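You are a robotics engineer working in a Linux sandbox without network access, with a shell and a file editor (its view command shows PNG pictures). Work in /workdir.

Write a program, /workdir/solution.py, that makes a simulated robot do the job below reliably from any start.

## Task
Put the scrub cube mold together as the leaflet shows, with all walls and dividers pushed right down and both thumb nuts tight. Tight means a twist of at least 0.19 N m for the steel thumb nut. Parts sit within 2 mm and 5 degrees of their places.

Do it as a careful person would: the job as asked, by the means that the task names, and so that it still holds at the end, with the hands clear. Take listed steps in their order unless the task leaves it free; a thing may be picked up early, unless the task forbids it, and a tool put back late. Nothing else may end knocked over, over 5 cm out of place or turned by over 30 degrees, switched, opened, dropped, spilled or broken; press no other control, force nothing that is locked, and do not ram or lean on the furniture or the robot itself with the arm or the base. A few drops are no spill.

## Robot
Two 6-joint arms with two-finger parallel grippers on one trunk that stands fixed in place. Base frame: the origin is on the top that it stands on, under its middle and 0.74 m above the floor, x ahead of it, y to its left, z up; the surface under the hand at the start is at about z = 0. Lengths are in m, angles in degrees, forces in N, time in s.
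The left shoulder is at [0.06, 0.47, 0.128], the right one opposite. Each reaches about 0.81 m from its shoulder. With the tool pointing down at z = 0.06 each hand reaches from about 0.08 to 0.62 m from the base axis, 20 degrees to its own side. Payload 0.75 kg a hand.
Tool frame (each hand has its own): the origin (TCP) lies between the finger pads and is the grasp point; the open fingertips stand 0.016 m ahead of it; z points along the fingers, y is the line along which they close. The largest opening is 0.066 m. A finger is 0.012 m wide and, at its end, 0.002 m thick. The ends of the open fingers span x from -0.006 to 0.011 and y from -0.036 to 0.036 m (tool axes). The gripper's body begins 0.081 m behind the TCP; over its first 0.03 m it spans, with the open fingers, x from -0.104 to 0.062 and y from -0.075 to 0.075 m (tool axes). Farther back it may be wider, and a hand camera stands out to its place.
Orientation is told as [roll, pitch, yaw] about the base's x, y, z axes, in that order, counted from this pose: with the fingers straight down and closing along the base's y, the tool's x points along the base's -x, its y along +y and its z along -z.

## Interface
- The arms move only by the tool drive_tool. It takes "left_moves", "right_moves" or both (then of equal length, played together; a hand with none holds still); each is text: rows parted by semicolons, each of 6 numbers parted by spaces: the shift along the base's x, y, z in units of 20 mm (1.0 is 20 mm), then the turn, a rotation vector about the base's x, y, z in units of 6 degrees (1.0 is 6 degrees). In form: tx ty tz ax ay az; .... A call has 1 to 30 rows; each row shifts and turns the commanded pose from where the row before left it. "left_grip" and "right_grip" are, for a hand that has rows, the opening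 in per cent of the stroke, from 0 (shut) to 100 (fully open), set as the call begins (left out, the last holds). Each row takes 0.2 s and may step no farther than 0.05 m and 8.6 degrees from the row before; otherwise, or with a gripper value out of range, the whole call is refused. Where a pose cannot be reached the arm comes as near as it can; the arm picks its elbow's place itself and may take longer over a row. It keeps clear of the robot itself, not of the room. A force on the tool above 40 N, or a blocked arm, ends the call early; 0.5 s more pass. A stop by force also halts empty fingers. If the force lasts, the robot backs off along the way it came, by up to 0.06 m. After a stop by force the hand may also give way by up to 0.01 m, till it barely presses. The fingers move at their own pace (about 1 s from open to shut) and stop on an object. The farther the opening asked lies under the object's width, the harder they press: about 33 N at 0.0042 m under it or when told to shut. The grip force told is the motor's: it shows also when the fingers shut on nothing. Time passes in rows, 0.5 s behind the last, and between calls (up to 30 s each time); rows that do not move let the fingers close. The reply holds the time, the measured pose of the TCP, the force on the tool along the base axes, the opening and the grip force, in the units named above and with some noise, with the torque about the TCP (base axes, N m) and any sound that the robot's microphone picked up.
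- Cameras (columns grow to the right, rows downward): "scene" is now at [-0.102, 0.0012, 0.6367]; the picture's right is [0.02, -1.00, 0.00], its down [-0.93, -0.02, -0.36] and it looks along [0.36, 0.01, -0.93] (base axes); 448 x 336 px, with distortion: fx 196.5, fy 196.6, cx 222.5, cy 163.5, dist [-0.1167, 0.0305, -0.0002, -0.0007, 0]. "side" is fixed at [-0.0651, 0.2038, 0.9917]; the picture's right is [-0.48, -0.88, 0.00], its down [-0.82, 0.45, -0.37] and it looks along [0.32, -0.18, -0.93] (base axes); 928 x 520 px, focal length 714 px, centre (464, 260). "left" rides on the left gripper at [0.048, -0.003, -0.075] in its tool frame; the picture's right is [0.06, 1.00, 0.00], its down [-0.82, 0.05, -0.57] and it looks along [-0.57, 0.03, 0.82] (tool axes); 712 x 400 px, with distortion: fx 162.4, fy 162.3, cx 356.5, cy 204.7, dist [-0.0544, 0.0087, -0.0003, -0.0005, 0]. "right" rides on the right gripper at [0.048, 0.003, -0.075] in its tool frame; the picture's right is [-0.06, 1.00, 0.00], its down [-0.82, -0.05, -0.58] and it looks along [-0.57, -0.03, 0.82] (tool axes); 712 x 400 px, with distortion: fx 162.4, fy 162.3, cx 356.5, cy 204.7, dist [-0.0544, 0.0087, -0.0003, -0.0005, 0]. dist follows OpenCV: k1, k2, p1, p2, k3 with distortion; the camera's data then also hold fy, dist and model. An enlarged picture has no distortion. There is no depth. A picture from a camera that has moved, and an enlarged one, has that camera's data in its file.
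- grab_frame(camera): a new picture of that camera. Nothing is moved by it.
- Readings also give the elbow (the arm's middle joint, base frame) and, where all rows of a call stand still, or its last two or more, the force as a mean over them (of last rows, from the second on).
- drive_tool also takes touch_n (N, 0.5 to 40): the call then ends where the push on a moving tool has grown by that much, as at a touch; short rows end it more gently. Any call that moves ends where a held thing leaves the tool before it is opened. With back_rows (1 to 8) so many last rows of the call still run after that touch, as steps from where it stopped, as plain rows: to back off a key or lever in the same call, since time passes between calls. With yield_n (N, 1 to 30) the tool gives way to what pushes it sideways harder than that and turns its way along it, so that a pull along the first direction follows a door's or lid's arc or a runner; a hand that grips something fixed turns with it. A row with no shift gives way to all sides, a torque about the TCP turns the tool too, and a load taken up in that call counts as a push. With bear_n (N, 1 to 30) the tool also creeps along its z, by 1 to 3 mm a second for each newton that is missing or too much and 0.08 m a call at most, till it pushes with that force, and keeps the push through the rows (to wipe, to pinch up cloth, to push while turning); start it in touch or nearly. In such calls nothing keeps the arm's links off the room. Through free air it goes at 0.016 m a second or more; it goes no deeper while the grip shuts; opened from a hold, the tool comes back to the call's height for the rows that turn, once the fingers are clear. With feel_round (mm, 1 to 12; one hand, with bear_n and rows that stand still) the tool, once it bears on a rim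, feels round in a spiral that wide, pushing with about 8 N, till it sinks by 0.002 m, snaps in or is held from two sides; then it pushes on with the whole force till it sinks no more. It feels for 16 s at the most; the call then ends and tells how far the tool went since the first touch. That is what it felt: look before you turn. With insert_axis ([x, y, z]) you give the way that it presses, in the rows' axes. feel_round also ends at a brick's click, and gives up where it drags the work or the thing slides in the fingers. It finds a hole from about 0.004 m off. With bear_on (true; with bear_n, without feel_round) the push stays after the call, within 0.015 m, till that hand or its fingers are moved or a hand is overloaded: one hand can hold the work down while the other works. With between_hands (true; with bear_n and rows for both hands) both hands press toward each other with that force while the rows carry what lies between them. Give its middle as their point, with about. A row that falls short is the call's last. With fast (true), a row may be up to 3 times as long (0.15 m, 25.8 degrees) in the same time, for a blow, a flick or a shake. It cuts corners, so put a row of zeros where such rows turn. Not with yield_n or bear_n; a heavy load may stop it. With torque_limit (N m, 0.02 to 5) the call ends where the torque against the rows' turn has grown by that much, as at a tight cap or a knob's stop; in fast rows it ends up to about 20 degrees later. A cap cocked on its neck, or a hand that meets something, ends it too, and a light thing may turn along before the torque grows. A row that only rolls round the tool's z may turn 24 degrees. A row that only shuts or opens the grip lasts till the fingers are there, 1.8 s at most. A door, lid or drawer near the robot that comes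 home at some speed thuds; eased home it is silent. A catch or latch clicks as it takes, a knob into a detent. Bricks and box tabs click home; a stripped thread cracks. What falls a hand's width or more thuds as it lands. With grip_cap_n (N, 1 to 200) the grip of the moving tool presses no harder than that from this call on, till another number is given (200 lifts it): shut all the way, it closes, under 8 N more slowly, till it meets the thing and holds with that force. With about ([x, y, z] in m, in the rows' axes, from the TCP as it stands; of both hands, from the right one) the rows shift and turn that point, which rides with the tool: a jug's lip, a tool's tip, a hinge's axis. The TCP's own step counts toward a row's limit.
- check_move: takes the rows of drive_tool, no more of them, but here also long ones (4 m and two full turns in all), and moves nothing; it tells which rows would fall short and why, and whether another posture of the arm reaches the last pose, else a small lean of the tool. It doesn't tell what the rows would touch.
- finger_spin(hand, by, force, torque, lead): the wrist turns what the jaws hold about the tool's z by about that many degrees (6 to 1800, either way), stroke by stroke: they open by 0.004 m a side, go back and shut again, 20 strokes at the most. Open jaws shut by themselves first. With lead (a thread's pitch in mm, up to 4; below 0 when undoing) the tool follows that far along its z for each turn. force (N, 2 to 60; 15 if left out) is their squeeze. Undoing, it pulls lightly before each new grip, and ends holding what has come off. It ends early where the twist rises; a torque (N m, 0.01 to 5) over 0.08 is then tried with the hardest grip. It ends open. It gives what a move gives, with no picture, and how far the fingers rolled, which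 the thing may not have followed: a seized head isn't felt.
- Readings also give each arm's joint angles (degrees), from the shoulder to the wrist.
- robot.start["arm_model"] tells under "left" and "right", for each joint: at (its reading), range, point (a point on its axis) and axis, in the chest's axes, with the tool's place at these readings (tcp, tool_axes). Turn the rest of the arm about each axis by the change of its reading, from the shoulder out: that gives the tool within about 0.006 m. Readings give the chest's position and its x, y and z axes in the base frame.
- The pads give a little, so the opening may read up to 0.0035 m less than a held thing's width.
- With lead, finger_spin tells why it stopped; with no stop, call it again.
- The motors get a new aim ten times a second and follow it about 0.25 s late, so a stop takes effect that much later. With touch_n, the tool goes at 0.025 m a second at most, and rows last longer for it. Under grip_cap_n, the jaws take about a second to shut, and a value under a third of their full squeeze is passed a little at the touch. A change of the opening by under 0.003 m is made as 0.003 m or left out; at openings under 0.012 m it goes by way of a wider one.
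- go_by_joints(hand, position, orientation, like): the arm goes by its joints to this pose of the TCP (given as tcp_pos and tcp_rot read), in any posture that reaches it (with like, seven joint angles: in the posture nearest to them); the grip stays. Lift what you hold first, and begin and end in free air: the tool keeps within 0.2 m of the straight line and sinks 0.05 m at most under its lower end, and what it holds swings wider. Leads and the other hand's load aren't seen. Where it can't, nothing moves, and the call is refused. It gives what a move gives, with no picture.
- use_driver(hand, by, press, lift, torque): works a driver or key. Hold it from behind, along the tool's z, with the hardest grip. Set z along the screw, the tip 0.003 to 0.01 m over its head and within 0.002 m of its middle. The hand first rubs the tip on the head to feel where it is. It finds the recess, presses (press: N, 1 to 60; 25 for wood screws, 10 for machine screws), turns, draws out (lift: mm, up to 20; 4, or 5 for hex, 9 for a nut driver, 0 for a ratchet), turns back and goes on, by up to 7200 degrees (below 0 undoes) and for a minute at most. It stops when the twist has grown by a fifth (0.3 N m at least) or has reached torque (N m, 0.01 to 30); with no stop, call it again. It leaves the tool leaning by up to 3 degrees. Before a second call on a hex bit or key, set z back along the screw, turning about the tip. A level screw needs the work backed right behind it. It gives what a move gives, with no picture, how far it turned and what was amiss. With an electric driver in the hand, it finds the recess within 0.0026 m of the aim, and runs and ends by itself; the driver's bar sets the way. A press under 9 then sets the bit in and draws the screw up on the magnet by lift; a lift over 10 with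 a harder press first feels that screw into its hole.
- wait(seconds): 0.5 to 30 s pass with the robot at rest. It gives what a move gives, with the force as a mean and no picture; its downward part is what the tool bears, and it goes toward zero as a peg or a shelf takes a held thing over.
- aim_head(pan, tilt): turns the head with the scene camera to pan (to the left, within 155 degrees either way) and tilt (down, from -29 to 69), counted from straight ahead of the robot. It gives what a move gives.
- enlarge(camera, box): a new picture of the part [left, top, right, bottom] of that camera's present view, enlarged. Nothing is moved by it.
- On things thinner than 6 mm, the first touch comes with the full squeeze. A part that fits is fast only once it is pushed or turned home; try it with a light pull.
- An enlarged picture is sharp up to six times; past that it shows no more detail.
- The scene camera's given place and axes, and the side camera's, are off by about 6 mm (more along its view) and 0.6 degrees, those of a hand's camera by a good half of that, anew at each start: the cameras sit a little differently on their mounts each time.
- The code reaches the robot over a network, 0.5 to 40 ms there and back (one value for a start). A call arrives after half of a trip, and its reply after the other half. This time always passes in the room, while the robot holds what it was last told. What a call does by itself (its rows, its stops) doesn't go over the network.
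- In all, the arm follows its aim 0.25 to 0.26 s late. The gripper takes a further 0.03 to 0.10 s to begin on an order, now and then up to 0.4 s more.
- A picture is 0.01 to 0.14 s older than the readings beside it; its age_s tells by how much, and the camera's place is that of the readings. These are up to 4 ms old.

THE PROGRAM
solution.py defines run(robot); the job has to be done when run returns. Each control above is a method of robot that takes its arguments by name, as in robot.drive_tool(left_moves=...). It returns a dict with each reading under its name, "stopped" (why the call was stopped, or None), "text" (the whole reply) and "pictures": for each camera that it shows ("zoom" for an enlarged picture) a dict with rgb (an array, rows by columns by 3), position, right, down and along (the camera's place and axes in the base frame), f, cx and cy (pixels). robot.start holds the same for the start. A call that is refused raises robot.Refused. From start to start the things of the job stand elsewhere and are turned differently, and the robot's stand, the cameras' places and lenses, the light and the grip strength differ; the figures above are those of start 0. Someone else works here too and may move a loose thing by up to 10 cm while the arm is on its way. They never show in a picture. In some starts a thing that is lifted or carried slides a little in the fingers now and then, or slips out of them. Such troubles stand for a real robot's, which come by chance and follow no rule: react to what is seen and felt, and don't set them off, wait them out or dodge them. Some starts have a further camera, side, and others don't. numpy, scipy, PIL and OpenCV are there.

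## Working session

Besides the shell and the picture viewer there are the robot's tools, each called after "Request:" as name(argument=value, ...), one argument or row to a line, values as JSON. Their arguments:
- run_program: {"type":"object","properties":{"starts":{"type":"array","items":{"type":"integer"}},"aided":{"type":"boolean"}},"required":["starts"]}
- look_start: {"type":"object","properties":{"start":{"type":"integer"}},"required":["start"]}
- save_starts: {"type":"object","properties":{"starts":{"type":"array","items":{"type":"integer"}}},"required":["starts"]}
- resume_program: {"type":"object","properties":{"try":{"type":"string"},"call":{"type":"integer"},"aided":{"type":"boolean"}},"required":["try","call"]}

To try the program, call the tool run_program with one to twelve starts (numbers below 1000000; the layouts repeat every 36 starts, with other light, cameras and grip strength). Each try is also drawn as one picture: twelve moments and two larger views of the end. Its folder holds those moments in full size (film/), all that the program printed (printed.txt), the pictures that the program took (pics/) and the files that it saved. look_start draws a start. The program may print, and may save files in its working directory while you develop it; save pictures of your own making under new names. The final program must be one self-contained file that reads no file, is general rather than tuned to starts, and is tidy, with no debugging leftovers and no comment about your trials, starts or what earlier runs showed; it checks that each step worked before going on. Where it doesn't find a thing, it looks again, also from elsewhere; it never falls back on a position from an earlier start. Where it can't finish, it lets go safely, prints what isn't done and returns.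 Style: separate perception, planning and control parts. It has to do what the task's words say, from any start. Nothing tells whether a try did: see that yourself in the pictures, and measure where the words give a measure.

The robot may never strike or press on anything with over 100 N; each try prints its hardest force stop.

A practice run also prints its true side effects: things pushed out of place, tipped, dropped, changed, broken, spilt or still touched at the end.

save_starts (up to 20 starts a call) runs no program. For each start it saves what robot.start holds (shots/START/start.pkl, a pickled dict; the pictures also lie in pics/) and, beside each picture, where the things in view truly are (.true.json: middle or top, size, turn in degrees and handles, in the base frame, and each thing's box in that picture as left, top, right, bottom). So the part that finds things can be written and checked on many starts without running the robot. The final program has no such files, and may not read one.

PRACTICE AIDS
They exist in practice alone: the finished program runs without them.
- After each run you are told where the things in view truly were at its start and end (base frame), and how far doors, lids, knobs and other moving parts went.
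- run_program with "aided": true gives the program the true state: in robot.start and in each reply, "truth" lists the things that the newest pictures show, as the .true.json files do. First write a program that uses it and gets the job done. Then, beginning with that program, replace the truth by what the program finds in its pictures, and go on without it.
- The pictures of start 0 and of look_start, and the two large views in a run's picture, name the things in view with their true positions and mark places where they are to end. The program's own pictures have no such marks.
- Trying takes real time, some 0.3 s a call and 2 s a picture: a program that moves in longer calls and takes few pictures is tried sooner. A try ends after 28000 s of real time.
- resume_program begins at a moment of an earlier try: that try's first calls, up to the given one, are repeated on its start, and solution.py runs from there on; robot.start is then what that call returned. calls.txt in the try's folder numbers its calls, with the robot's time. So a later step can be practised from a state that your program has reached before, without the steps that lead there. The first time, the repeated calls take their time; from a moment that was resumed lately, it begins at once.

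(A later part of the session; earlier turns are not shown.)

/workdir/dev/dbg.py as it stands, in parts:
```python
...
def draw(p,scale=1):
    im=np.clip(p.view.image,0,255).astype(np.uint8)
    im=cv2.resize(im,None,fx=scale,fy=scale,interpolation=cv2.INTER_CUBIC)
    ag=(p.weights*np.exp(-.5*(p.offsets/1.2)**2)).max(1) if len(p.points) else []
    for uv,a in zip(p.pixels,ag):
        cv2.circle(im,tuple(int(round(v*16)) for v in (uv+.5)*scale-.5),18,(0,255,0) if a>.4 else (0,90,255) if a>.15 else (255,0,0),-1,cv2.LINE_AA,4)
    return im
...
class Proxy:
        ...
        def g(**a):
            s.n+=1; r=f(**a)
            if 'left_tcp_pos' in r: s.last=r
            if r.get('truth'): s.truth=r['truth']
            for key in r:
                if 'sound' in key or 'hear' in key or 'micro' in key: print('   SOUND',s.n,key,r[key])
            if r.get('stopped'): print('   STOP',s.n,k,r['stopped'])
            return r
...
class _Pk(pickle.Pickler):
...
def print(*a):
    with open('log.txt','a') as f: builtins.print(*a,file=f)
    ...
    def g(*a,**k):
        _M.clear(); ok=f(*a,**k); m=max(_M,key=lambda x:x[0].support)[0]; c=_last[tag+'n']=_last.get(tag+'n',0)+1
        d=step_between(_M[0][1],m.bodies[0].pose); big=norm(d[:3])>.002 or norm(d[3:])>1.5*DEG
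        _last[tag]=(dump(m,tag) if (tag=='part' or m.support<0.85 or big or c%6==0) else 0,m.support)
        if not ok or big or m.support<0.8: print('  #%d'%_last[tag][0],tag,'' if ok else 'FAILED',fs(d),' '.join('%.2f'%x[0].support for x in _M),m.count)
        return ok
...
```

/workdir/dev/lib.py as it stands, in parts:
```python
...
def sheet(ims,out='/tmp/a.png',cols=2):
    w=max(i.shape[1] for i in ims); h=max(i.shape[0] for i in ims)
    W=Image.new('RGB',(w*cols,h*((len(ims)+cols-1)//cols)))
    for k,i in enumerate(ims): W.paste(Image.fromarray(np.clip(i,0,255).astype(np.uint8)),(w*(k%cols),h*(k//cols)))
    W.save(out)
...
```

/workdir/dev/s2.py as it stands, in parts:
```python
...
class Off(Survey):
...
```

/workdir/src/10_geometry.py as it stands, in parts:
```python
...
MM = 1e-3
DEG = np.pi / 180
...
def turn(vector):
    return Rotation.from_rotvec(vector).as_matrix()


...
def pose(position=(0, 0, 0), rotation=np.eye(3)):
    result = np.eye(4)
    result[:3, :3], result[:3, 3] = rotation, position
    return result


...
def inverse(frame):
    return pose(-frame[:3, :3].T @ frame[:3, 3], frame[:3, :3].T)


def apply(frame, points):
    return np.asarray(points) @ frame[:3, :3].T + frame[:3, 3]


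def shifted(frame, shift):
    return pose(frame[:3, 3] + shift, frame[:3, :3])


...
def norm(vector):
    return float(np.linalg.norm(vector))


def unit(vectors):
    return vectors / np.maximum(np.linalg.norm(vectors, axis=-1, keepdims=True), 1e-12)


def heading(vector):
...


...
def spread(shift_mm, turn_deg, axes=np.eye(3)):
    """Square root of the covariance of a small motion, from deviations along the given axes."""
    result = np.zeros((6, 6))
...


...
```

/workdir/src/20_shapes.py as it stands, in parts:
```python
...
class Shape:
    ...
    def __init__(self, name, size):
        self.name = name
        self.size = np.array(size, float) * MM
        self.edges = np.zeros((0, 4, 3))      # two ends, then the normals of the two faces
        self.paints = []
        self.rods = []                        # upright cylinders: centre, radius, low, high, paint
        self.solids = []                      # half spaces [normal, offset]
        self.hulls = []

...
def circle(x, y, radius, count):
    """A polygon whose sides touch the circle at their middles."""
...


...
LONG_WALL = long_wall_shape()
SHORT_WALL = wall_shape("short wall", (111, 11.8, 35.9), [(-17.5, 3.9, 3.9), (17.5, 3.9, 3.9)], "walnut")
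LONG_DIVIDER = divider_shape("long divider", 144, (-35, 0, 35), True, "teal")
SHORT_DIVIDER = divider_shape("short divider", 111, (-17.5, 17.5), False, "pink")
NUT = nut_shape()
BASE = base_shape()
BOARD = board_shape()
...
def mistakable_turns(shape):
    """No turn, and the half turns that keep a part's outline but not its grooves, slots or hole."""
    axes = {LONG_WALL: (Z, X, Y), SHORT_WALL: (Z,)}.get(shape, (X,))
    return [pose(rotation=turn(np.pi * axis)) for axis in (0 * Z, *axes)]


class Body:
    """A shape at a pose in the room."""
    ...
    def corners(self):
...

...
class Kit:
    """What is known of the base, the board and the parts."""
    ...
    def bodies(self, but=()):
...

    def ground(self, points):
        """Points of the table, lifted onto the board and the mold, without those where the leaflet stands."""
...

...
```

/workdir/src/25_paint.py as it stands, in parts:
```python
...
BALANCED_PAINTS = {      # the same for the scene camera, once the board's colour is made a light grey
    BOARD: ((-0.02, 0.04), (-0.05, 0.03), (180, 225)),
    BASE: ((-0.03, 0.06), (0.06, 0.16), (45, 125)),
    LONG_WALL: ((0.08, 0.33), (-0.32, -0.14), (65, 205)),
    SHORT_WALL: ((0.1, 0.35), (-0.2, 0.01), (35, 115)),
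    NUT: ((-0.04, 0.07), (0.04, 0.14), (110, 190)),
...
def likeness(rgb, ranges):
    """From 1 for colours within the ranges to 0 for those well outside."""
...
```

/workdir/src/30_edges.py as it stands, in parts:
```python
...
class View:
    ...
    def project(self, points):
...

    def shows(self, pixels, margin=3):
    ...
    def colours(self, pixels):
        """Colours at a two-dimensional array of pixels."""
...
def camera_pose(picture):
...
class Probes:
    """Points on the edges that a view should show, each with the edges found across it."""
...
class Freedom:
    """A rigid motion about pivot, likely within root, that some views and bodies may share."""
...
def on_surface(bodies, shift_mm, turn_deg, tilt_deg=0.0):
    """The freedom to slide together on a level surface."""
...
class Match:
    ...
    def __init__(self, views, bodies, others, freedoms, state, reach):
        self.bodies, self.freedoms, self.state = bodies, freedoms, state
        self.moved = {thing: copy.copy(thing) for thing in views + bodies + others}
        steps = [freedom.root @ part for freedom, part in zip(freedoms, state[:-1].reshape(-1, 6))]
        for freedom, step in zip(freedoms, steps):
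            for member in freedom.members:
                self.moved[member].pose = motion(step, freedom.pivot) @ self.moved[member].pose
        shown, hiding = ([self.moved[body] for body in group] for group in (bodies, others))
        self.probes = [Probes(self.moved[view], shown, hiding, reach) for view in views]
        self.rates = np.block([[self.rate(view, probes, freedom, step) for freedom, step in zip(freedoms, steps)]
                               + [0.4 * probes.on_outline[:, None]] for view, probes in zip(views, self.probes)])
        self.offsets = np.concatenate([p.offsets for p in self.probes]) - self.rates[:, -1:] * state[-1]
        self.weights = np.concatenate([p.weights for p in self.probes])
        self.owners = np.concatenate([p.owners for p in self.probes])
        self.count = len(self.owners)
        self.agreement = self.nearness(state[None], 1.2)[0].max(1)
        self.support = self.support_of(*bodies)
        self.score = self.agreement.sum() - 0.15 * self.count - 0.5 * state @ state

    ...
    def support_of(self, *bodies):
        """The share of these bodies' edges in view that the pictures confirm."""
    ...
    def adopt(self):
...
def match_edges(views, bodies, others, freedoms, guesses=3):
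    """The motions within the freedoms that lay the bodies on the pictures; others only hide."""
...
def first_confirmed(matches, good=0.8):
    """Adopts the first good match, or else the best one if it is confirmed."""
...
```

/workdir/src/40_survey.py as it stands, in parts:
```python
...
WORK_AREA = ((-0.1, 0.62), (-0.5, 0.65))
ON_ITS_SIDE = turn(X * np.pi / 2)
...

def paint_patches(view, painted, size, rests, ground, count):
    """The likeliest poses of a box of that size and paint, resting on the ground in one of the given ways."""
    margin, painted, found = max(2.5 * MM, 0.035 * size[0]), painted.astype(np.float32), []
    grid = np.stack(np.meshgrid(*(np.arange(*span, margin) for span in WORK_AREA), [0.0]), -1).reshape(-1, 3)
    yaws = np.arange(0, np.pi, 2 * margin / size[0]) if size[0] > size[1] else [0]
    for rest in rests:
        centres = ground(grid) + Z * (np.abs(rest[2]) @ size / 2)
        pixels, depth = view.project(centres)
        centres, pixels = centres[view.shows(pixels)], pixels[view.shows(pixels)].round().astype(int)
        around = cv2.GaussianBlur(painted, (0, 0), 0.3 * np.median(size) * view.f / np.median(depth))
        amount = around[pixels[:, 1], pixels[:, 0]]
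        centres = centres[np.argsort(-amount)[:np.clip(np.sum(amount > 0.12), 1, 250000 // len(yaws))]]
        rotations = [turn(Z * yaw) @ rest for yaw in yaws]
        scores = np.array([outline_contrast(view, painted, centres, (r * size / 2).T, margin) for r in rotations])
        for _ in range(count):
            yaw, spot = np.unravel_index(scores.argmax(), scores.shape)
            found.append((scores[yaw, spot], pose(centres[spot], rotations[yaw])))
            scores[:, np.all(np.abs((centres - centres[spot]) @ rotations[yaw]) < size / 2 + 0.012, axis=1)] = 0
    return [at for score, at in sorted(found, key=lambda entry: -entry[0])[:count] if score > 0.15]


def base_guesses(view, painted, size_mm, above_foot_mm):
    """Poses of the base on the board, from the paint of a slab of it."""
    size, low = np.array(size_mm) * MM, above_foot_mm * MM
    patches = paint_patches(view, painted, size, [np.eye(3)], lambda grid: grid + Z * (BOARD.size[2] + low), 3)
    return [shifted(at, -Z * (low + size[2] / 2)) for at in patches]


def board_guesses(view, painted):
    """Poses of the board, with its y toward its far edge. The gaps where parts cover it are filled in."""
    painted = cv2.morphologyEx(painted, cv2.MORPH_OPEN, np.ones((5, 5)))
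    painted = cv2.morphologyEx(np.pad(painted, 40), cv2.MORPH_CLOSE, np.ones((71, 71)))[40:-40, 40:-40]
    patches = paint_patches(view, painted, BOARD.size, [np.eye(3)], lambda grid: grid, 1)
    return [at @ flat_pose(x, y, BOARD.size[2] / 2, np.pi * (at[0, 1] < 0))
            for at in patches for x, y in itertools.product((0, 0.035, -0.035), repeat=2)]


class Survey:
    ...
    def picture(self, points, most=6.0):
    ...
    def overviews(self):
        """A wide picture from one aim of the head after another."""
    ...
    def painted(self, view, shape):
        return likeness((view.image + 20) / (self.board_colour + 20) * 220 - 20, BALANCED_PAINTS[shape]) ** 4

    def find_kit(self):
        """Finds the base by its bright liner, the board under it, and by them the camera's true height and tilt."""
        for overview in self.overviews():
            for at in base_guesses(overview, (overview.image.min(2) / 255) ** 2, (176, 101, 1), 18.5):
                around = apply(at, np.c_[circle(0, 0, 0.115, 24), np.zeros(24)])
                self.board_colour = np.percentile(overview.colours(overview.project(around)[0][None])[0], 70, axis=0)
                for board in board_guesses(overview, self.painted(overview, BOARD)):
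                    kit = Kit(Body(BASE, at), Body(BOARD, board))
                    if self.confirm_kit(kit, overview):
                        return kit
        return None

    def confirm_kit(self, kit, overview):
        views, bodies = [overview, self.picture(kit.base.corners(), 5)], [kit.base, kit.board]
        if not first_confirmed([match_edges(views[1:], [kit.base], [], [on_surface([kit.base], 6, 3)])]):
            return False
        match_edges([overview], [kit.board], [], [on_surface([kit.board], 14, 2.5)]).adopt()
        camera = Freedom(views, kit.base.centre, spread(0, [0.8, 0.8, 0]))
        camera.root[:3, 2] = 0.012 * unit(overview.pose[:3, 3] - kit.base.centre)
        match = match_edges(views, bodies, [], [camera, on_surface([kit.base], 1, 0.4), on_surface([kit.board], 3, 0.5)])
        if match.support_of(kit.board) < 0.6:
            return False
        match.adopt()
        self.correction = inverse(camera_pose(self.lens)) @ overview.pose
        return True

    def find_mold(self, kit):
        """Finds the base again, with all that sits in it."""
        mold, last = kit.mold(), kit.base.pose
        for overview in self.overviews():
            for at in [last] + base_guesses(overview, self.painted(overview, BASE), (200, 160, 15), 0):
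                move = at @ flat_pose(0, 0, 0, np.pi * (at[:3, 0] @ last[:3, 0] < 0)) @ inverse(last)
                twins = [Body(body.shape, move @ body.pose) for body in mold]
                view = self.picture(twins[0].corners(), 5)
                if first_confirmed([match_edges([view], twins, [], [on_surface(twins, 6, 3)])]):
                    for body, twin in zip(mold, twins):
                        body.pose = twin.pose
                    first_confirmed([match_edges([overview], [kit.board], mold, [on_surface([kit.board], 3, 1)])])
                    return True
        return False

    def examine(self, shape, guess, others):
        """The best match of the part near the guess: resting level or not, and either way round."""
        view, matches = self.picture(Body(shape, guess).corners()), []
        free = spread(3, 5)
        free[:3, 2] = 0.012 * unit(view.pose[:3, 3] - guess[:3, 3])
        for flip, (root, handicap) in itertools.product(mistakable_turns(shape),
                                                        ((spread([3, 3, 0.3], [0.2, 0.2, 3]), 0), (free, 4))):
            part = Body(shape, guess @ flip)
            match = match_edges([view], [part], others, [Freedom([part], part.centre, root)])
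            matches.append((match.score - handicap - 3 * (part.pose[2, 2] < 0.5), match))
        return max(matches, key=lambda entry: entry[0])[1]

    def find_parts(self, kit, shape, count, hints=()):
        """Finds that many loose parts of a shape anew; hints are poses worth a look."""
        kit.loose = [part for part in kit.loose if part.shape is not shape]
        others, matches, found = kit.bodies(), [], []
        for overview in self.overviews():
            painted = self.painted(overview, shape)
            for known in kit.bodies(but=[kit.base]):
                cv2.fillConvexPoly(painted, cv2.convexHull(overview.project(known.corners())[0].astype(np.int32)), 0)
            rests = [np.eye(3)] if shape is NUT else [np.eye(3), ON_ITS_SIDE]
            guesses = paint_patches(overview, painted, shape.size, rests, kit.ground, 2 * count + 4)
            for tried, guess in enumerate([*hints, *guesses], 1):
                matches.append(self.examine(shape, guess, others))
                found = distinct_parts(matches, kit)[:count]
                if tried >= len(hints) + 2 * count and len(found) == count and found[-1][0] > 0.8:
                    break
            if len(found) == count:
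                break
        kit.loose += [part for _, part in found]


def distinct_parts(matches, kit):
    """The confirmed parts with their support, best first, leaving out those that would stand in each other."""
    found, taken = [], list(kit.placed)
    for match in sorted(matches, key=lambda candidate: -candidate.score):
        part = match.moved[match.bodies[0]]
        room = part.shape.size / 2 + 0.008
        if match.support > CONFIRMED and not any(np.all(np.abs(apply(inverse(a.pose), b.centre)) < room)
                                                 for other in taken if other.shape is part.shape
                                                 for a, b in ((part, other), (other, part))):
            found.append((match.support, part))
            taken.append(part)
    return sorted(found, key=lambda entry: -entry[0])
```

View /tmp/a.png

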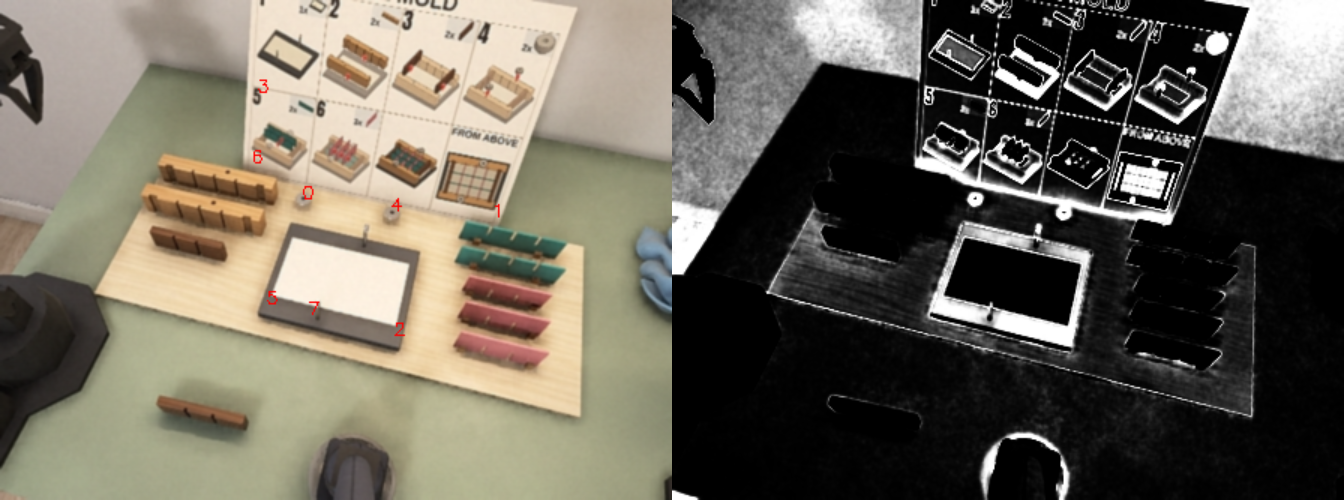

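```bash
cd /workdir; python3 - <<'E'
import re
p='src/40_survey.py'; s=open(p).read()
s=s.replace('''def base_guesses(view, painted, size_mm, above_foot_mm):
    """Poses of the base on the board, from the paint of a slab of it."""
    size, low = np.array(size_mm) * MM, above_foot_mm * MM
    patches = paint_patches(view, painted, size, [np.eye(3)], lambda grid: grid + Z * (BOARD.size[2] + low), 3)
    return [shifted(at, -Z * (low + size[2] / 2)) for at in patches]
''','''def slab_guesses(view, painted, size_mm, above_foot_mm, ground, count):
    """Poses of a thing's foot, from the paint of a level slab of it."""
    size, low = np.array(size_mm) * MM, above_foot_mm * MM
    patches = paint_patches(view, painted, size, [np.eye(3)], lambda grid: ground(grid) + Z * low, count)
    return [shifted(at, -Z * (low + size[2] / 2)) for at in patches]


def base_guesses(view, painted, size_mm, above_foot_mm):
    return slab_guesses(view, painted, size_mm, above_foot_mm, lambda grid: grid + Z * BOARD.size[2], 3)


def part_guesses(view, painted, shape, ground, count):
    if shape is NUT:
        return [shifted(at, Z * NUT.size[2] / 2) for at in slab_guesses(view, painted, (21, 21, 11), 6, ground, count)]
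    return paint_patches(view, painted, shape.size, [np.eye(3), ON_ITS_SIDE], ground, count)
''')
a=s.index('    def find_kit(self):'); b=s.index('    def find_mold(self, kit):')
s=s[:a]+'''    def find_kit(self):
        """Finds the base by its bright liner, the board under it, and by them the camera's true height and tilt."""
        for overview in self.overviews():
            for at in base_guesses(overview, (overview.image.min(2) / 255) ** 2, (176, 101, 1), 18.5):
                base = Body(BASE, at)
                close = self.picture(base.corners(), 5)
                if first_confirmed([match_edges([close], [base], [], [on_surface([base], 6, 3)])]):
                    board = self.find_board(base, overview)
                    if board and self.correct_camera([overview, close], base, board):
                        return Kit(base, board)
        return None

    def find_board(self, base, overview):
        around = apply(base.pose, np.c_[circle(0, 0, 0.115, 24), np.zeros(24)])
        self.board_colour = np.percentile(overview.colours(overview.project(around)[0][None])[0], 70, axis=0)
        boards = [Body(BOARD, at) for at in board_guesses(overview, self.painted(overview, BOARD))]
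        matches = [match_edges([overview], [board], [], [on_surface([board], 14, 2.5)]) for board in boards]
        return max(matches, key=lambda match: match.support).found if matches else None

    def correct_camera(self, views, base, board):
        camera = Freedom(views, base.centre, spread(0, [0.8, 0.8, 0]))
        camera.root[:3, 2] = 0.012 * unit(views[0].pose[:3, 3] - base.centre)
        match = match_edges(views, [base, board], [], [camera, on_surface([base], 1, 0.4), on_surface([board], 3, 0.5)])
        if match.support_of(board) < 0.6:
            return False
        match.adopt()
        self.correction = inverse(camera_pose(self.lens)) @ views[0].pose
        return True

'''+s[b:]
a=s.index('    def examine('); b=s.index('    def find_parts(')
s=s[:a]+'''    def examine(self, shape, guess, others):
        """The best match of the part near the guess: resting level or not, and either way round."""
        view, matches = self.picture(Body(shape, guess).corners()), []
        level, free = spread([3, 3, 0.3], [0.2, 0.2, 3]), spread(3, 5)
        level[3:, 3] += guess[:3, 0] * 2 * DEG * (shape.thin and guess[2, 2] > 0.5)
        free[:3, 2] = 0.012 * unit(view.pose[:3, 3] - guess[:3, 3])
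        for flip, root in itertools.product(mistakable_turns(shape), (level, free)):
            part = Body(shape, guess @ flip)
            match = match_edges([view], [part], others, [Freedom([part], part.centre, root)])
            unusual = int(root is free) + (part.pose[2, 2] < 0.5) + (part.pose[2, 2] < -0.5)
            match.score -= 0.03 * match.count * unusual
            matches.append(match)
        return max(matches, key=lambda candidate: candidate.score)

'''+s[b:]
s=s.replace('''            rests = [np.eye(3)] if shape is NUT else [np.eye(3), ON_ITS_SIDE]
            guesses = paint_patches(overview, painted, shape.size, rests, kit.ground, 2 * count + 4)
''','''            guesses = part_guesses(overview, painted, shape, kit.ground, 2 * count + 6)
''')
s=s.replace("part = match.moved[match.bodies[0]]","part = match.found")
open(p,'w').write(s)
p='src/30_edges.py'; s=open(p).read()
s=s.replace('''        self.probes = [Probes(self.moved[view], shown, hiding, reach) for view in views]
''','''        self.found = shown[0]
        self.probes = [Probes(self.moved[view], shown, hiding, reach) for view in views]
''')
open(p,'w').write(s)
p='src/20_shapes.py'; s=open(p).read()
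s=s.replace('''        self.size = np.array(size, float) * MM
''','''        self.size = np.array(size, float) * MM
        self.thin = size[1] < 5
''')
s=s.replace("axes = {LONG_WALL: (Z, X, Y), SHORT_WALL: (Z,)}.get(shape, (X,))","axes = {LONG_WALL: (Z, X, Y), SHORT_WALL: (Z,), NUT: ()}.get(shape, (X,))")
open(p,'w').write(s)
E
cd dev; time python3 s2.py ../runs/022* ../runs/019_start{4,8}
```

```text
022_start1 [-4.63  1.23  0.00 |  0.00  0.00 -0.53] board [-0.31 -1.41  0.00 |  0.00  0.00 -0.01] 0.9s bs 0.83
  4x 1s (0.97 0 y0 t0/0) (0.96 0 y0 t0/0)  4x 1s (0.99 1 y0 t0/0) (0.97 1 y0 t0/0)  4x 1s (0.96 0 y0 t0/0) (0.95 0 y0 t0/0)  4x 1s (0.93 0 y0 t2/2) (0.85 1 y0 t1/2)  6x 1s (0.96 0 y0 t1/3) (0.96 0 y0 t1/3) (0.93 2 y0 t3/3)
022_start10 [-0.55  1.48  0.00 |  0.00  0.00  0.55] board [-0.54  0.49  0.00 |  0.00  0.00  0.02] 0.8s bs 0.78
  4x 1s (0.95 0 y0 t0/0) (0.92 0 y0 t0/0)  4x 1s (0.99 1 y0 t0/0) (0.98 0 y0 t0/0)  4x 0s (0.96 0 y0 t0/0) (0.96 0 y0 t0/0)  4x 1s (0.87 0 y0 t2/2) (0.81 1 y0 t1/2)  6x 1s (0.95 0 y0 t1/3) (0.93 0 y0 t1/3) (0.92 3 y0 t4/3)
022_start12 [ 3.92 -4.45  0.00 |  0.00  0.00  0.07] board [-0.55  0.80  0.00 |  0.00  0.00 -0.01] 0.9s bs 0.81
  4x 1s (0.96 0 y0 t0/0) (0.95 0 y0 t0/0)  4x 2s (0.99 0 y0 t0/0) (0.97 0 y0 t0/0)  4x 0s (0.96 0 y0 t0/0) (0.96 1 y0 t0/0)  4x 1s (0.96 5 y2 t10/2) (0.92 0 y0 t2/2)  6x 1s (0.93 0 y0 t3/3) (0.92 1 y0 t2/3) (0.90 1 y0 t2/3)
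022_start13 [-1.98  0.02  0.00 |  0.00  0.00 -0.04] board [-0.57  0.73  0.00 |  0.00  0.00 -0.02] 0.8s bs 0.84
  4x 1s (0.96 0 y0 t0/0) (0.94 0 y0 t0/0)  4x 1s (1.00 1 y0 t0/0) (0.98 0 y0 t0/0)  4x 0s (0.97 0 y0 t0/0) (0.96 0 y0 t0/0)  4x 1s (0.91 0 y0 t1/2) (0.90 1 y0 t1/2)  6x 1s (0.98 0 y0 t3/3) (0.96 0 y0 t1/3) (0.91 0 y0 t1/3)
022_start2 [-0.53  1.65  0.00 |  0.00  0.00 -0.27] board [-0.58  0.15  0.00 |  0.00  0.00  0.02] 1.2s bs 0.82
  4x 2s (0.99 1 y0 t0/0) (0.93 0 y0 t0/0)  4x 1s (1.00 0 y0 t0/0) (0.98 0 y0 t0/0)  10x 1s (0.95 1 y0 t0/0)  4x 1s (0.91 0 y1 t1/2) (0.86 0 y0 t1/2)  6x 1s (0.95 0 y0 t2/3) (0.91 0 y0 t1/3) (0.89 0 y0 t1/3)
022_start26 [-5.03 -7.49  0.00 |  0.00  0.00  0.17] board [-0.58 -0.44  0.00 |  0.00  0.00  0.04] 0.9s bs 0.83
  4x 2s (0.97 0 y0 t0/0) (0.91 0 y0 t0/0)  4x 1s (0.98 0 y0 t0/0) (0.94 1 y0 t0/0)  4x 0s (0.97 0 y0 t0/0) (0.96 0 y0 t0/0)  4x 1s (0.93 4 y2 t13/2) (0.85 0 y0 t1/2)  6x 1s (0.95 2 y1 t4/3) (0.95 1 y0 t1/3) (0.92 0 y0 t1/3)
022_start3 [ 3.68 -0.34  0.00 |  0.00  0.00  0.27] board [-0.49  0.37  0.00 |  0.00  0.00  0.07] 0.8s bs 0.85
  4x 1s (0.97 0 y0 t0/0) (0.96 0 y0 t0/0)  4x 1s (0.99 0 y0 t0/0) (0.98 0 y0 t0/0)  4x 0s (1.00 0 y0 t0/0) (0.97 0 y0 t0/0)  4x 1s (0.96 5 y1 t10/2) (0.93 5 y2 t9/2)  6x 1s (0.95 0 y0 t3/3) (0.91 0 y0 t2/3) (0.88 0 y0 t1/3)
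022_start9 [ 2.27  3.02  0.00 |  0.00  0.00  0.42] board [-0.58  0.98  0.00 |  0.00  0.00 -0.01] 0.8s bs 0.86Traceback (most recent call last):
  File "/workdir/dev/s2.py", line 22, in <module>
    t0=time.time(); S.log=[]; S.find_parts(kit,st.shape,len(st.places)); o+='  %dx %.0fs'%(len(S.log),time.time()-t0)
                              ~~~~~~~~~~~~^^^^^^^^^^^^^^^^^^^^^^^^^^^^^
  File "/workdir/src/40_survey.py", line 162, in find_parts
    guesses = part_guesses(overview, painted, shape, kit.ground, 2 * count + 6)
  File "/workdir/src/40_survey.py", line 59, in part_guesses
    return [shifted(at, Z * NUT.size[2] / 2) for at in slab_guesses(view, painted, (21, 21, 11), 6, ground, count)]
                                                       ~~~~~~~~~~~~^^^^^^^^^^^^^^^^^^^^^^^^^^^^^^^^^^^^^^^^^^^^^^^
  File "/workdir/src/40_survey.py", line 49, in slab_guesses
    patches = paint_patches(view, painted, size, [np.eye(3)], lambda grid: ground(grid) + Z * low, count)
  File "/workdir/src/40_survey.py", line 38, in paint_patches
    scores = np.array([outline_contrast(view, painted, centres, (r * size / 2).T, margin) for r in rotations])
                       ~~~~~~~~~~~~~~~~^^^^^^^^^^^^^^^^^^^^^^^^^^^^^^^^^^^^^^^^^^^^^^^^^^
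  File "/workdir/src/40_survey.py", line 20, in outline_contrast
    contrast += sense * cv2.remap(painted, spots.astype(np.float32), None, cv2.INTER_LINEAR)
                        ~~~~~~~~~^^^^^^^^^^^^^^^^^^^^^^^^^^^^^^^^^^^^^^^^^^^^^^^^^^^^^^^^^^^
cv2.error: OpenCV(4.12.0) /io/opencv/modules/imgproc/src/imgwarp.cpp:1713: error: (-215:Assertion failed) dst.cols < SHRT_MAX && dst.rows < SHRT_MAX && src.cols < SHRT_MAX && src.rows < SHRT_MAX in function 'remap'


real	0m44.140s
user	0m41.041s
sys	0m0.307s
```

```bash
cd /workdir; python3 - <<'E'
p='src/40_survey.py'; s=open(p).read()
s=s.replace("        centres = centres[np.argsort(-amount)[:np.clip(np.sum(amount > 0.12), 1, 250000 // len(yaws))]]\n",
"        centres = centres[np.argsort(-amount)[:np.clip(np.sum(amount > 0.12), 1, 250000 // max(len(yaws), 10))]]\n")
open(p,'w').write(s)
E
cd dev; cat > s4.py <<'E'
from s2 import *
ims=[]
for r,sh in (('022_start3',LONG_DIVIDER),('022_start2',NUT)):
    S=Off(r); k=S.find_kit(); S.find_parts(k,sh,2)
    for m in S.log: print(m.found.centre/MM,'%.2f %.1f'%(m.support,m.score),m.count)
    ims+=[draw(m.probes[0]) for m in sorted(S.log,key=lambda m:-m.score)[:2]]
sheet(ims)
E
python3 s4.py
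```

```text
[ 395.47 -151.27   29.09] 0.93 48.4 89
[ 349.84 -151.41   29.73] 0.96 50.7 89
[ 393.99 -154.11   19.2 ] 0.71 13.6 82
[ 351.99 -155.62   15.25] 0.53 7.0 82
[385.41 169.43  16.98] 0.95 20.9 44
[ 436.11 -123.58    7.99] 0.57 7.3 40
[448.65 279.29   8.04] 0.40 2.0 47
[609.76 319.94   8.  ] 0.56 3.8 8
[185.82  77.87  37.  ] 0.30 -0.3 46
[308.    72.61  39.52] 0.41 2.4 46
[185.64 107.34  37.  ] 0.25 -1.1 39
[158.56 398.69  16.99] 0.14 -3.7 35
[185.1   -9.59  37.  ] 0.26 -0.1 46
[155.96 556.66   7.94] 0.43 -0.0 44
```

View /tmp/a.png

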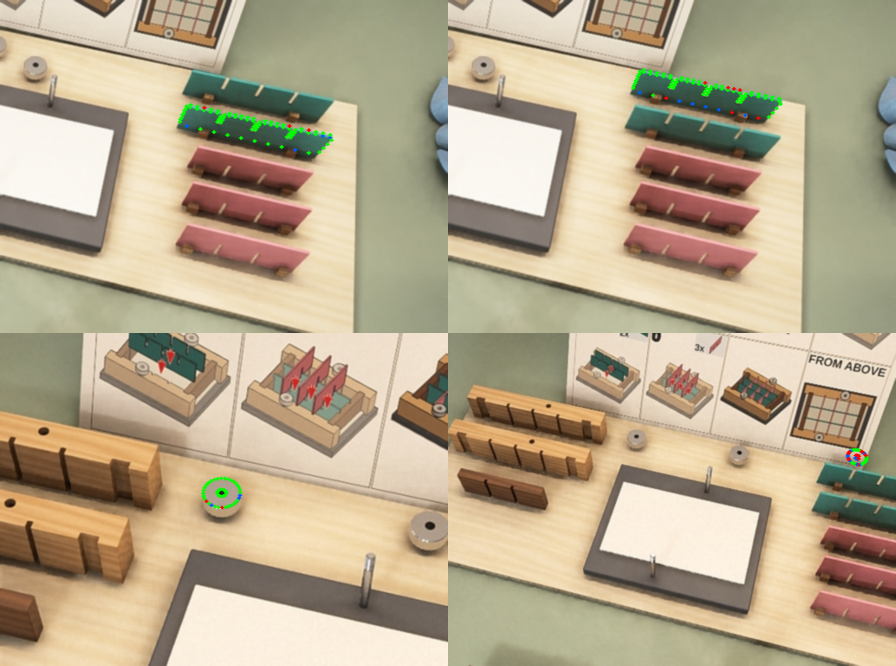

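```bash
cd /workdir; python3 - <<'E'
p='src/40_survey.py'; s=open(p).read()
a=s.index('def slab_guesses('); b=s.index('def board_guesses(')
s=s[:a]+'''def base_guesses(view, painted, size_mm, above_foot_mm):
    """Poses of the base on the board, from the paint of a slab of it."""
    size, low = np.array(size_mm) * MM, above_foot_mm * MM
    patches = paint_patches(view, painted, size, [np.eye(3)], lambda grid: grid + Z * (BOARD.size[2] + low), 3)
    return [shifted(at, -Z * (low + size[2] / 2)) for at in patches]


def nut_guesses(view, painted, ground, count):
    """Poses of nuts, from dark spots that have the paint all round them."""
    tops = ground(table_grid(2 * MM)) + Z * NUT.size[2]
    tops = tops[most_painted(view, painted, tops, 5 * MM, 30000)]
    spots = view.project(tops[:, None] + np.c_[np.r_[[[0, 0]], circle(0, 0, 7 * MM, 8)], np.zeros(9)])[0]
    brightness = view.colours(spots).mean(2) + 20
    paint = np.sort(cv2.remap(painted, spots[:, 1:].astype(np.float32), None, cv2.INTER_LINEAR), axis=1)
    scores, found = paint[:, :3].mean(1) * (1 - brightness[:, 0] / brightness[:, 1:].min(1)), []
    while len(found) < count and scores.max() > 0.01:
        top = tops[scores.argmax()]
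        found.append(pose(top - Z * NUT.size[2] / 2))
        scores[np.linalg.norm(tops - top, axis=1) < 0.02] = 0
    return found


def part_guesses(view, painted, shape, ground, count):
    if shape is NUT:
        return nut_guesses(view, painted, ground, count)
    return paint_patches(view, painted, shape.size, [np.eye(3), ON_ITS_SIDE], ground, count)


'''+s[b:]
a=s.index('def paint_patches('); b=s.index('        rotations = [turn(Z * yaw) @ rest')
s=s[:a]+'''def table_grid(spacing):
    return np.stack(np.meshgrid(*(np.arange(*span, spacing) for span in WORK_AREA), [0.0]), -1).reshape(-1, 3)


def most_painted(view, painted, points, radius, most):
    """Indices of the points that have the most paint around them."""
    pixels, depth = view.project(points)
    around = cv2.GaussianBlur(painted, (0, 0), radius * view.f / np.median(depth))
    columns, rows = np.clip(pixels.round(), 0, view.size - 1).astype(int).T
    amount = around[rows, columns] * view.shows(pixels)
    return np.argsort(-amount)[:np.clip(np.sum(amount > 0.12), 1, most)]


def paint_patches(view, painted, size, rests, ground, count):
    """The likeliest poses of a box of that size and paint, resting on the ground in one of the given ways."""
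    margin, found = 0.035 * size[0], []
    yaws = np.arange(0, 180, 4) * DEG
    for rest in rests:
        centres = ground(table_grid(margin)) + Z * (np.abs(rest[2]) @ size / 2)
        centres = centres[most_painted(view, painted, centres, 0.3 * np.median(size), 5500)]
'''+s[b:]
s=s.replace('''        return likeness((view.image + 20) / (self.board_colour + 20) * 220 - 20, BALANCED_PAINTS[shape]) ** 4
''','''        balanced = (view.image + 20) / (self.board_colour + 20) * 220 - 20
        return likeness(balanced, BALANCED_PAINTS[shape]).astype(np.float32) ** 4
''')
s=s.replace('''        level, free = spread([3, 3, 0.3], [0.2, 0.2, 3]), spread(3, 5)
        level[3:, 3] += guess[:3, 0] * 2 * DEG * (shape.thin and guess[2, 2] > 0.5)
        free[:3, 2] = 0.012 * unit(view.pose[:3, 3] - guess[:3, 3])
''','''        on_edge, axes = shape.thin and guess[2, 2] > 0.5, turn(Z * heading(guess[:3, 0]))
        level = spread([3, 3, 0.3], [1.2 if on_edge else 0.2, 0.2, 3], axes)
        free = spread(3, [1.2 if on_edge else 5, 5, 5], axes)
        free[:3, 2] = 0.012 * unit(view.pose[:3, 3] - guess[:3, 3])
''')
open(p,'w').write(s)
E
cd dev; time python3 s2.py ../runs/022* ../runs/019_start{4,8}
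```

```text
022_start1 [-4.63  1.23  0.00 |  0.00  0.00 -0.53] board [-0.31 -1.40  0.00 |  0.00  0.00 -0.01] 0.9s bs 0.83
  4x 1s (0.97 0 y0 t0/0) (0.96 0 y0 t0/0)  4x 1s (0.99 1 y0 t0/0) (0.97 1 y0 t0/0)  4x 0s (0.96 0 y0 t0/0) (0.95 0 y0 t0/0)  4x 1s (0.93 0 y0 t1/2) (0.85 1 y0 t0/2)  6x 1s (0.97 0 y0 t1/3) (0.96 0 y0 t1/3) (0.89 0 y0 t2/3)
022_start10 [-0.55  1.47  0.00 |  0.00  0.00  0.55] board [-0.54  0.50  0.00 |  0.00  0.00  0.01] 0.9s bs 0.78
  4x 1s (0.95 0 y0 t0/0) (0.92 0 y0 t0/0)  4x 1s (0.99 1 y0 t0/0) (0.98 0 y0 t0/0)  4x 1s (0.96 0 y0 t0/0) (0.96 0 y0 t0/0)  4x 1s (0.84 1 y0 t1/2) (0.81 1 y0 t1/2)  6x 1s (0.95 0 y0 t1/3) (0.93 0 y0 t1/3) (0.88 3 y0 t2/3)
022_start12 [ 3.92 -4.45  0.00 |  0.00  0.00  0.07] board [-0.55  0.79  0.00 |  0.00  0.00 -0.01] 0.9s bs 0.81
  4x 1s (0.96 0 y0 t0/0) (0.95 0 y0 t0/0)  4x 1s (0.99 0 y0 t0/0) (0.97 0 y0 t0/0)  4x 0s (0.96 0 y0 t0/0) (0.96 1 y0 t0/0)  4x 1s (0.94 0 y0 t1/2) (0.86 0 y0 t1/2)  6x 1s (0.94 1 y0 t1/3) (0.93 0 y0 t2/3) (0.90 1 y0 t1/3)
022_start13 [-1.98  0.02  0.00 |  0.00  0.00 -0.04] board [-0.57  0.73  0.00 |  0.00  0.00 -0.02] 0.9s bs 0.84
  4x 1s (0.96 0 y0 t0/0) (0.94 0 y0 t0/0)  4x 1s (1.00 1 y0 t0/0) (0.98 0 y0 t0/0)  4x 0s (0.97 0 y0 t0/0) (0.96 0 y0 t0/0)  4x 1s (0.91 1 y0 t1/2) (0.90 1 y0 t1/2)  6x 1s (0.97 0 y0 t2/3) (0.96 0 y0 t1/3) (0.90 0 y0 t1/3)
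022_start2 [-0.53  1.65  0.00 |  0.00  0.00 -0.27] board [-0.58  0.14  0.00 |  0.00  0.00  0.02] 0.9s bs 0.82
  4x 1s (0.99 1 y0 t0/0) (0.93 0 y0 t0/0)  4x 1s (1.00 0 y0 t0/0) (0.98 0 y0 t0/0)  4x 0s (0.97 1 y0 t0/0) (0.97 1 y0 t0/0)  4x 1s (0.90 0 y1 t0/2) (0.86 0 y0 t1/2)  6x 1s (0.92 0 y0 t1/3) (0.91 0 y0 t1/3) (0.90 1 y0 t0/3)
022_start26 [-5.03 -7.49  0.00 |  0.00  0.00  0.17] board [-0.58 -0.45  0.00 |  0.00  0.00  0.04] 0.9s bs 0.83
  4x 2s (0.97 0 y0 t0/0) (0.91 0 y0 t0/0)  4x 1s (0.98 0 y0 t0/0) (0.93 1 y0 t0/0)  4x 1s (0.97 0 y0 t0/0) (0.96 0 y0 t0/0)  4x 1s (0.86 0 y0 t0/2) (0.85 0 y0 t0/2)  6x 1s (0.95 1 y0 t1/3) (0.93 1 y1 t2/3) (0.92 1 y0 t1/3)
022_start3 [ 3.67 -0.35  0.00 |  0.00  0.00  0.24] board [-0.47  0.65  0.00 |  0.00  0.00  0.01] 0.8s bs 0.85
  4x 1s (0.96 0 y0 t0/0) (0.96 0 y0 t0/0)  4x 1s (0.99 0 y0 t0/0) (0.98 0 y0 t0/0)  4x 0s (0.99 1 y0 t2/0) (0.97 0 y0 t0/0)  4x 1s (0.87 1 y0 t1/2) (0.81 1 y0 t0/2)  6x 1s (0.94 0 y0 t2/3) (0.92 0 y0 t1/3) (0.89 1 y0 t1/3)
022_start9 [ 2.27  3.02  0.00 |  0.00  0.00  0.42] board [-0.58  0.98  0.00 |  0.00  0.00 -0.01] 0.8s bs 0.86
  4x 2s (0.97 1 y0 t0/0) (0.92 0 y0 t0/0)  4x 1s (0.98 1 y0 t0/0) (0.98 0 y0 t0/0)  4x 0s (0.89 1 y0 t0/0) (0.87 1 y0 t0/0)  4x 1s (0.91 1 y0 t0/2) (0.88 1 y0 t0/2)  12x 2s (0.89 0 y0 t1/3) (0.83 0 y0 t0/3) (0.75 1 y0 t179/3)
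019_start4 [-0.01 -3.65  0.00 |  0.00  0.00 -0.09] board [-0.63 -0.52  0.00 |  0.00  0.00  0.08] 0.9s bs 0.84
  4x 1s (0.98 0 y0 t0/0) (0.95 0 y0 t0/0)  4x 1s (0.99 0 y0 t0/0) (0.98 0 y0 t0/0)  4x 1s (1.00 0 y0 t0/0) (0.98 0 y0 t0/0)  4x 1s (0.91 1 y0 t2/2) (0.86 0 y0 t1/2)  6x 1s (0.92 1 y0 t1/3) (0.88 1 y0 t2/3) (0.87 1 y0 t3/3)
019_start8 [-2.85 -5.92  0.00 |  0.00  0.00  0.17] board [-0.49 -0.02  0.00 |  0.00  0.00  0.04] 0.9s bs 0.84
  4x 1s (0.98 0 y0 t0/0) (0.93 0 y0 t0/0)  4x 1s (0.99 0 y0 t0/0) (0.97 0 y0 t0/0)  4x 0s (1.00 0 y0 t0/0) (0.97 0 y0 t0/0)  4x 1s (0.88 1 y0 t2/2) (0.84 0 y0 t0/2)  6x 1s (0.89 1 y0 t1/3) (0.84 1 y0 t2/3) (0.84 1 y0 t3/3)
real	0m58.137s
user	0m55.890s
sys	0m0.390s
```

```bash
cd /workdir/dev; cat > s4.py <<'E'
from s2 import *
import lib
M=[]; me=lib.match_edges
def me2(*x,**k): m=me(*x,**k); m.g=x[1][0].pose; M.append(m); return m
S=Off('022_start9'); k=S.find_kit(); S.find_parts(k,LONG_DIVIDER,2); lib.match_edges=me2; S.find_parts(k,SHORT_DIVIDER,3)
for m in M[:12]: print(m.g[:3,3]/MM,'%.0f'%(heading(m.g[:3,0])/DEG),m.found.centre/MM,'%.2f'%m.found.pose[2,2],'%.2f %.1f'%(m.support,m.score),m.count)
sheet([draw(m.probes[0],3)[250:900,400:1100] for m in M[8:12]])
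E
python3 s4.py
```

```text
[ 210.8  -146.46   31.  ] 92 [ 212.14 -147.16   31.01] 1.00 0.89 21.7 50
[ 210.8  -146.46   31.  ] 92 [ 211.78 -147.06   31.7 ] 1.00 0.90 21.0 52
[ 210.8  -146.46   31.  ] 92 [ 212.23 -147.38   31.01] -1.00 0.72 17.4 61
[ 210.8  -146.46   31.  ] 92 [ 212.08 -147.31   31.27] -1.00 0.72 15.5 61
[ 257.42 -146.46   31.  ] 88 [ 256.57 -146.67   30.99] 1.00 0.83 15.1 54
[ 257.42 -146.46   31.  ] 88 [ 258.81 -147.57   28.16] 1.00 0.81 13.8 54
[ 257.42 -146.46   31.  ] 88 [ 256.27 -146.72   30.99] -1.00 0.73 11.2 66
[ 257.42 -146.46   31.  ] 88 [ 256.49 -146.83   30.62] -1.00 0.73 10.8 66
[ 300.15 -146.46   31.  ] 92 [ 300.   -146.51   30.99] 1.00 0.74 12.5 54
[ 300.15 -146.46   31.  ] 92 [ 301.07 -146.97   29.21] 1.00 0.74 11.1 56
[ 300.15 -146.46   31.  ] 92 [ 299.55 -146.04   30.99] -1.00 0.75 14.6 66
[ 300.15 -146.46   31.  ] 92 [ 302.95 -147.37   25.8 ] -1.00 0.73 12.5 65
```

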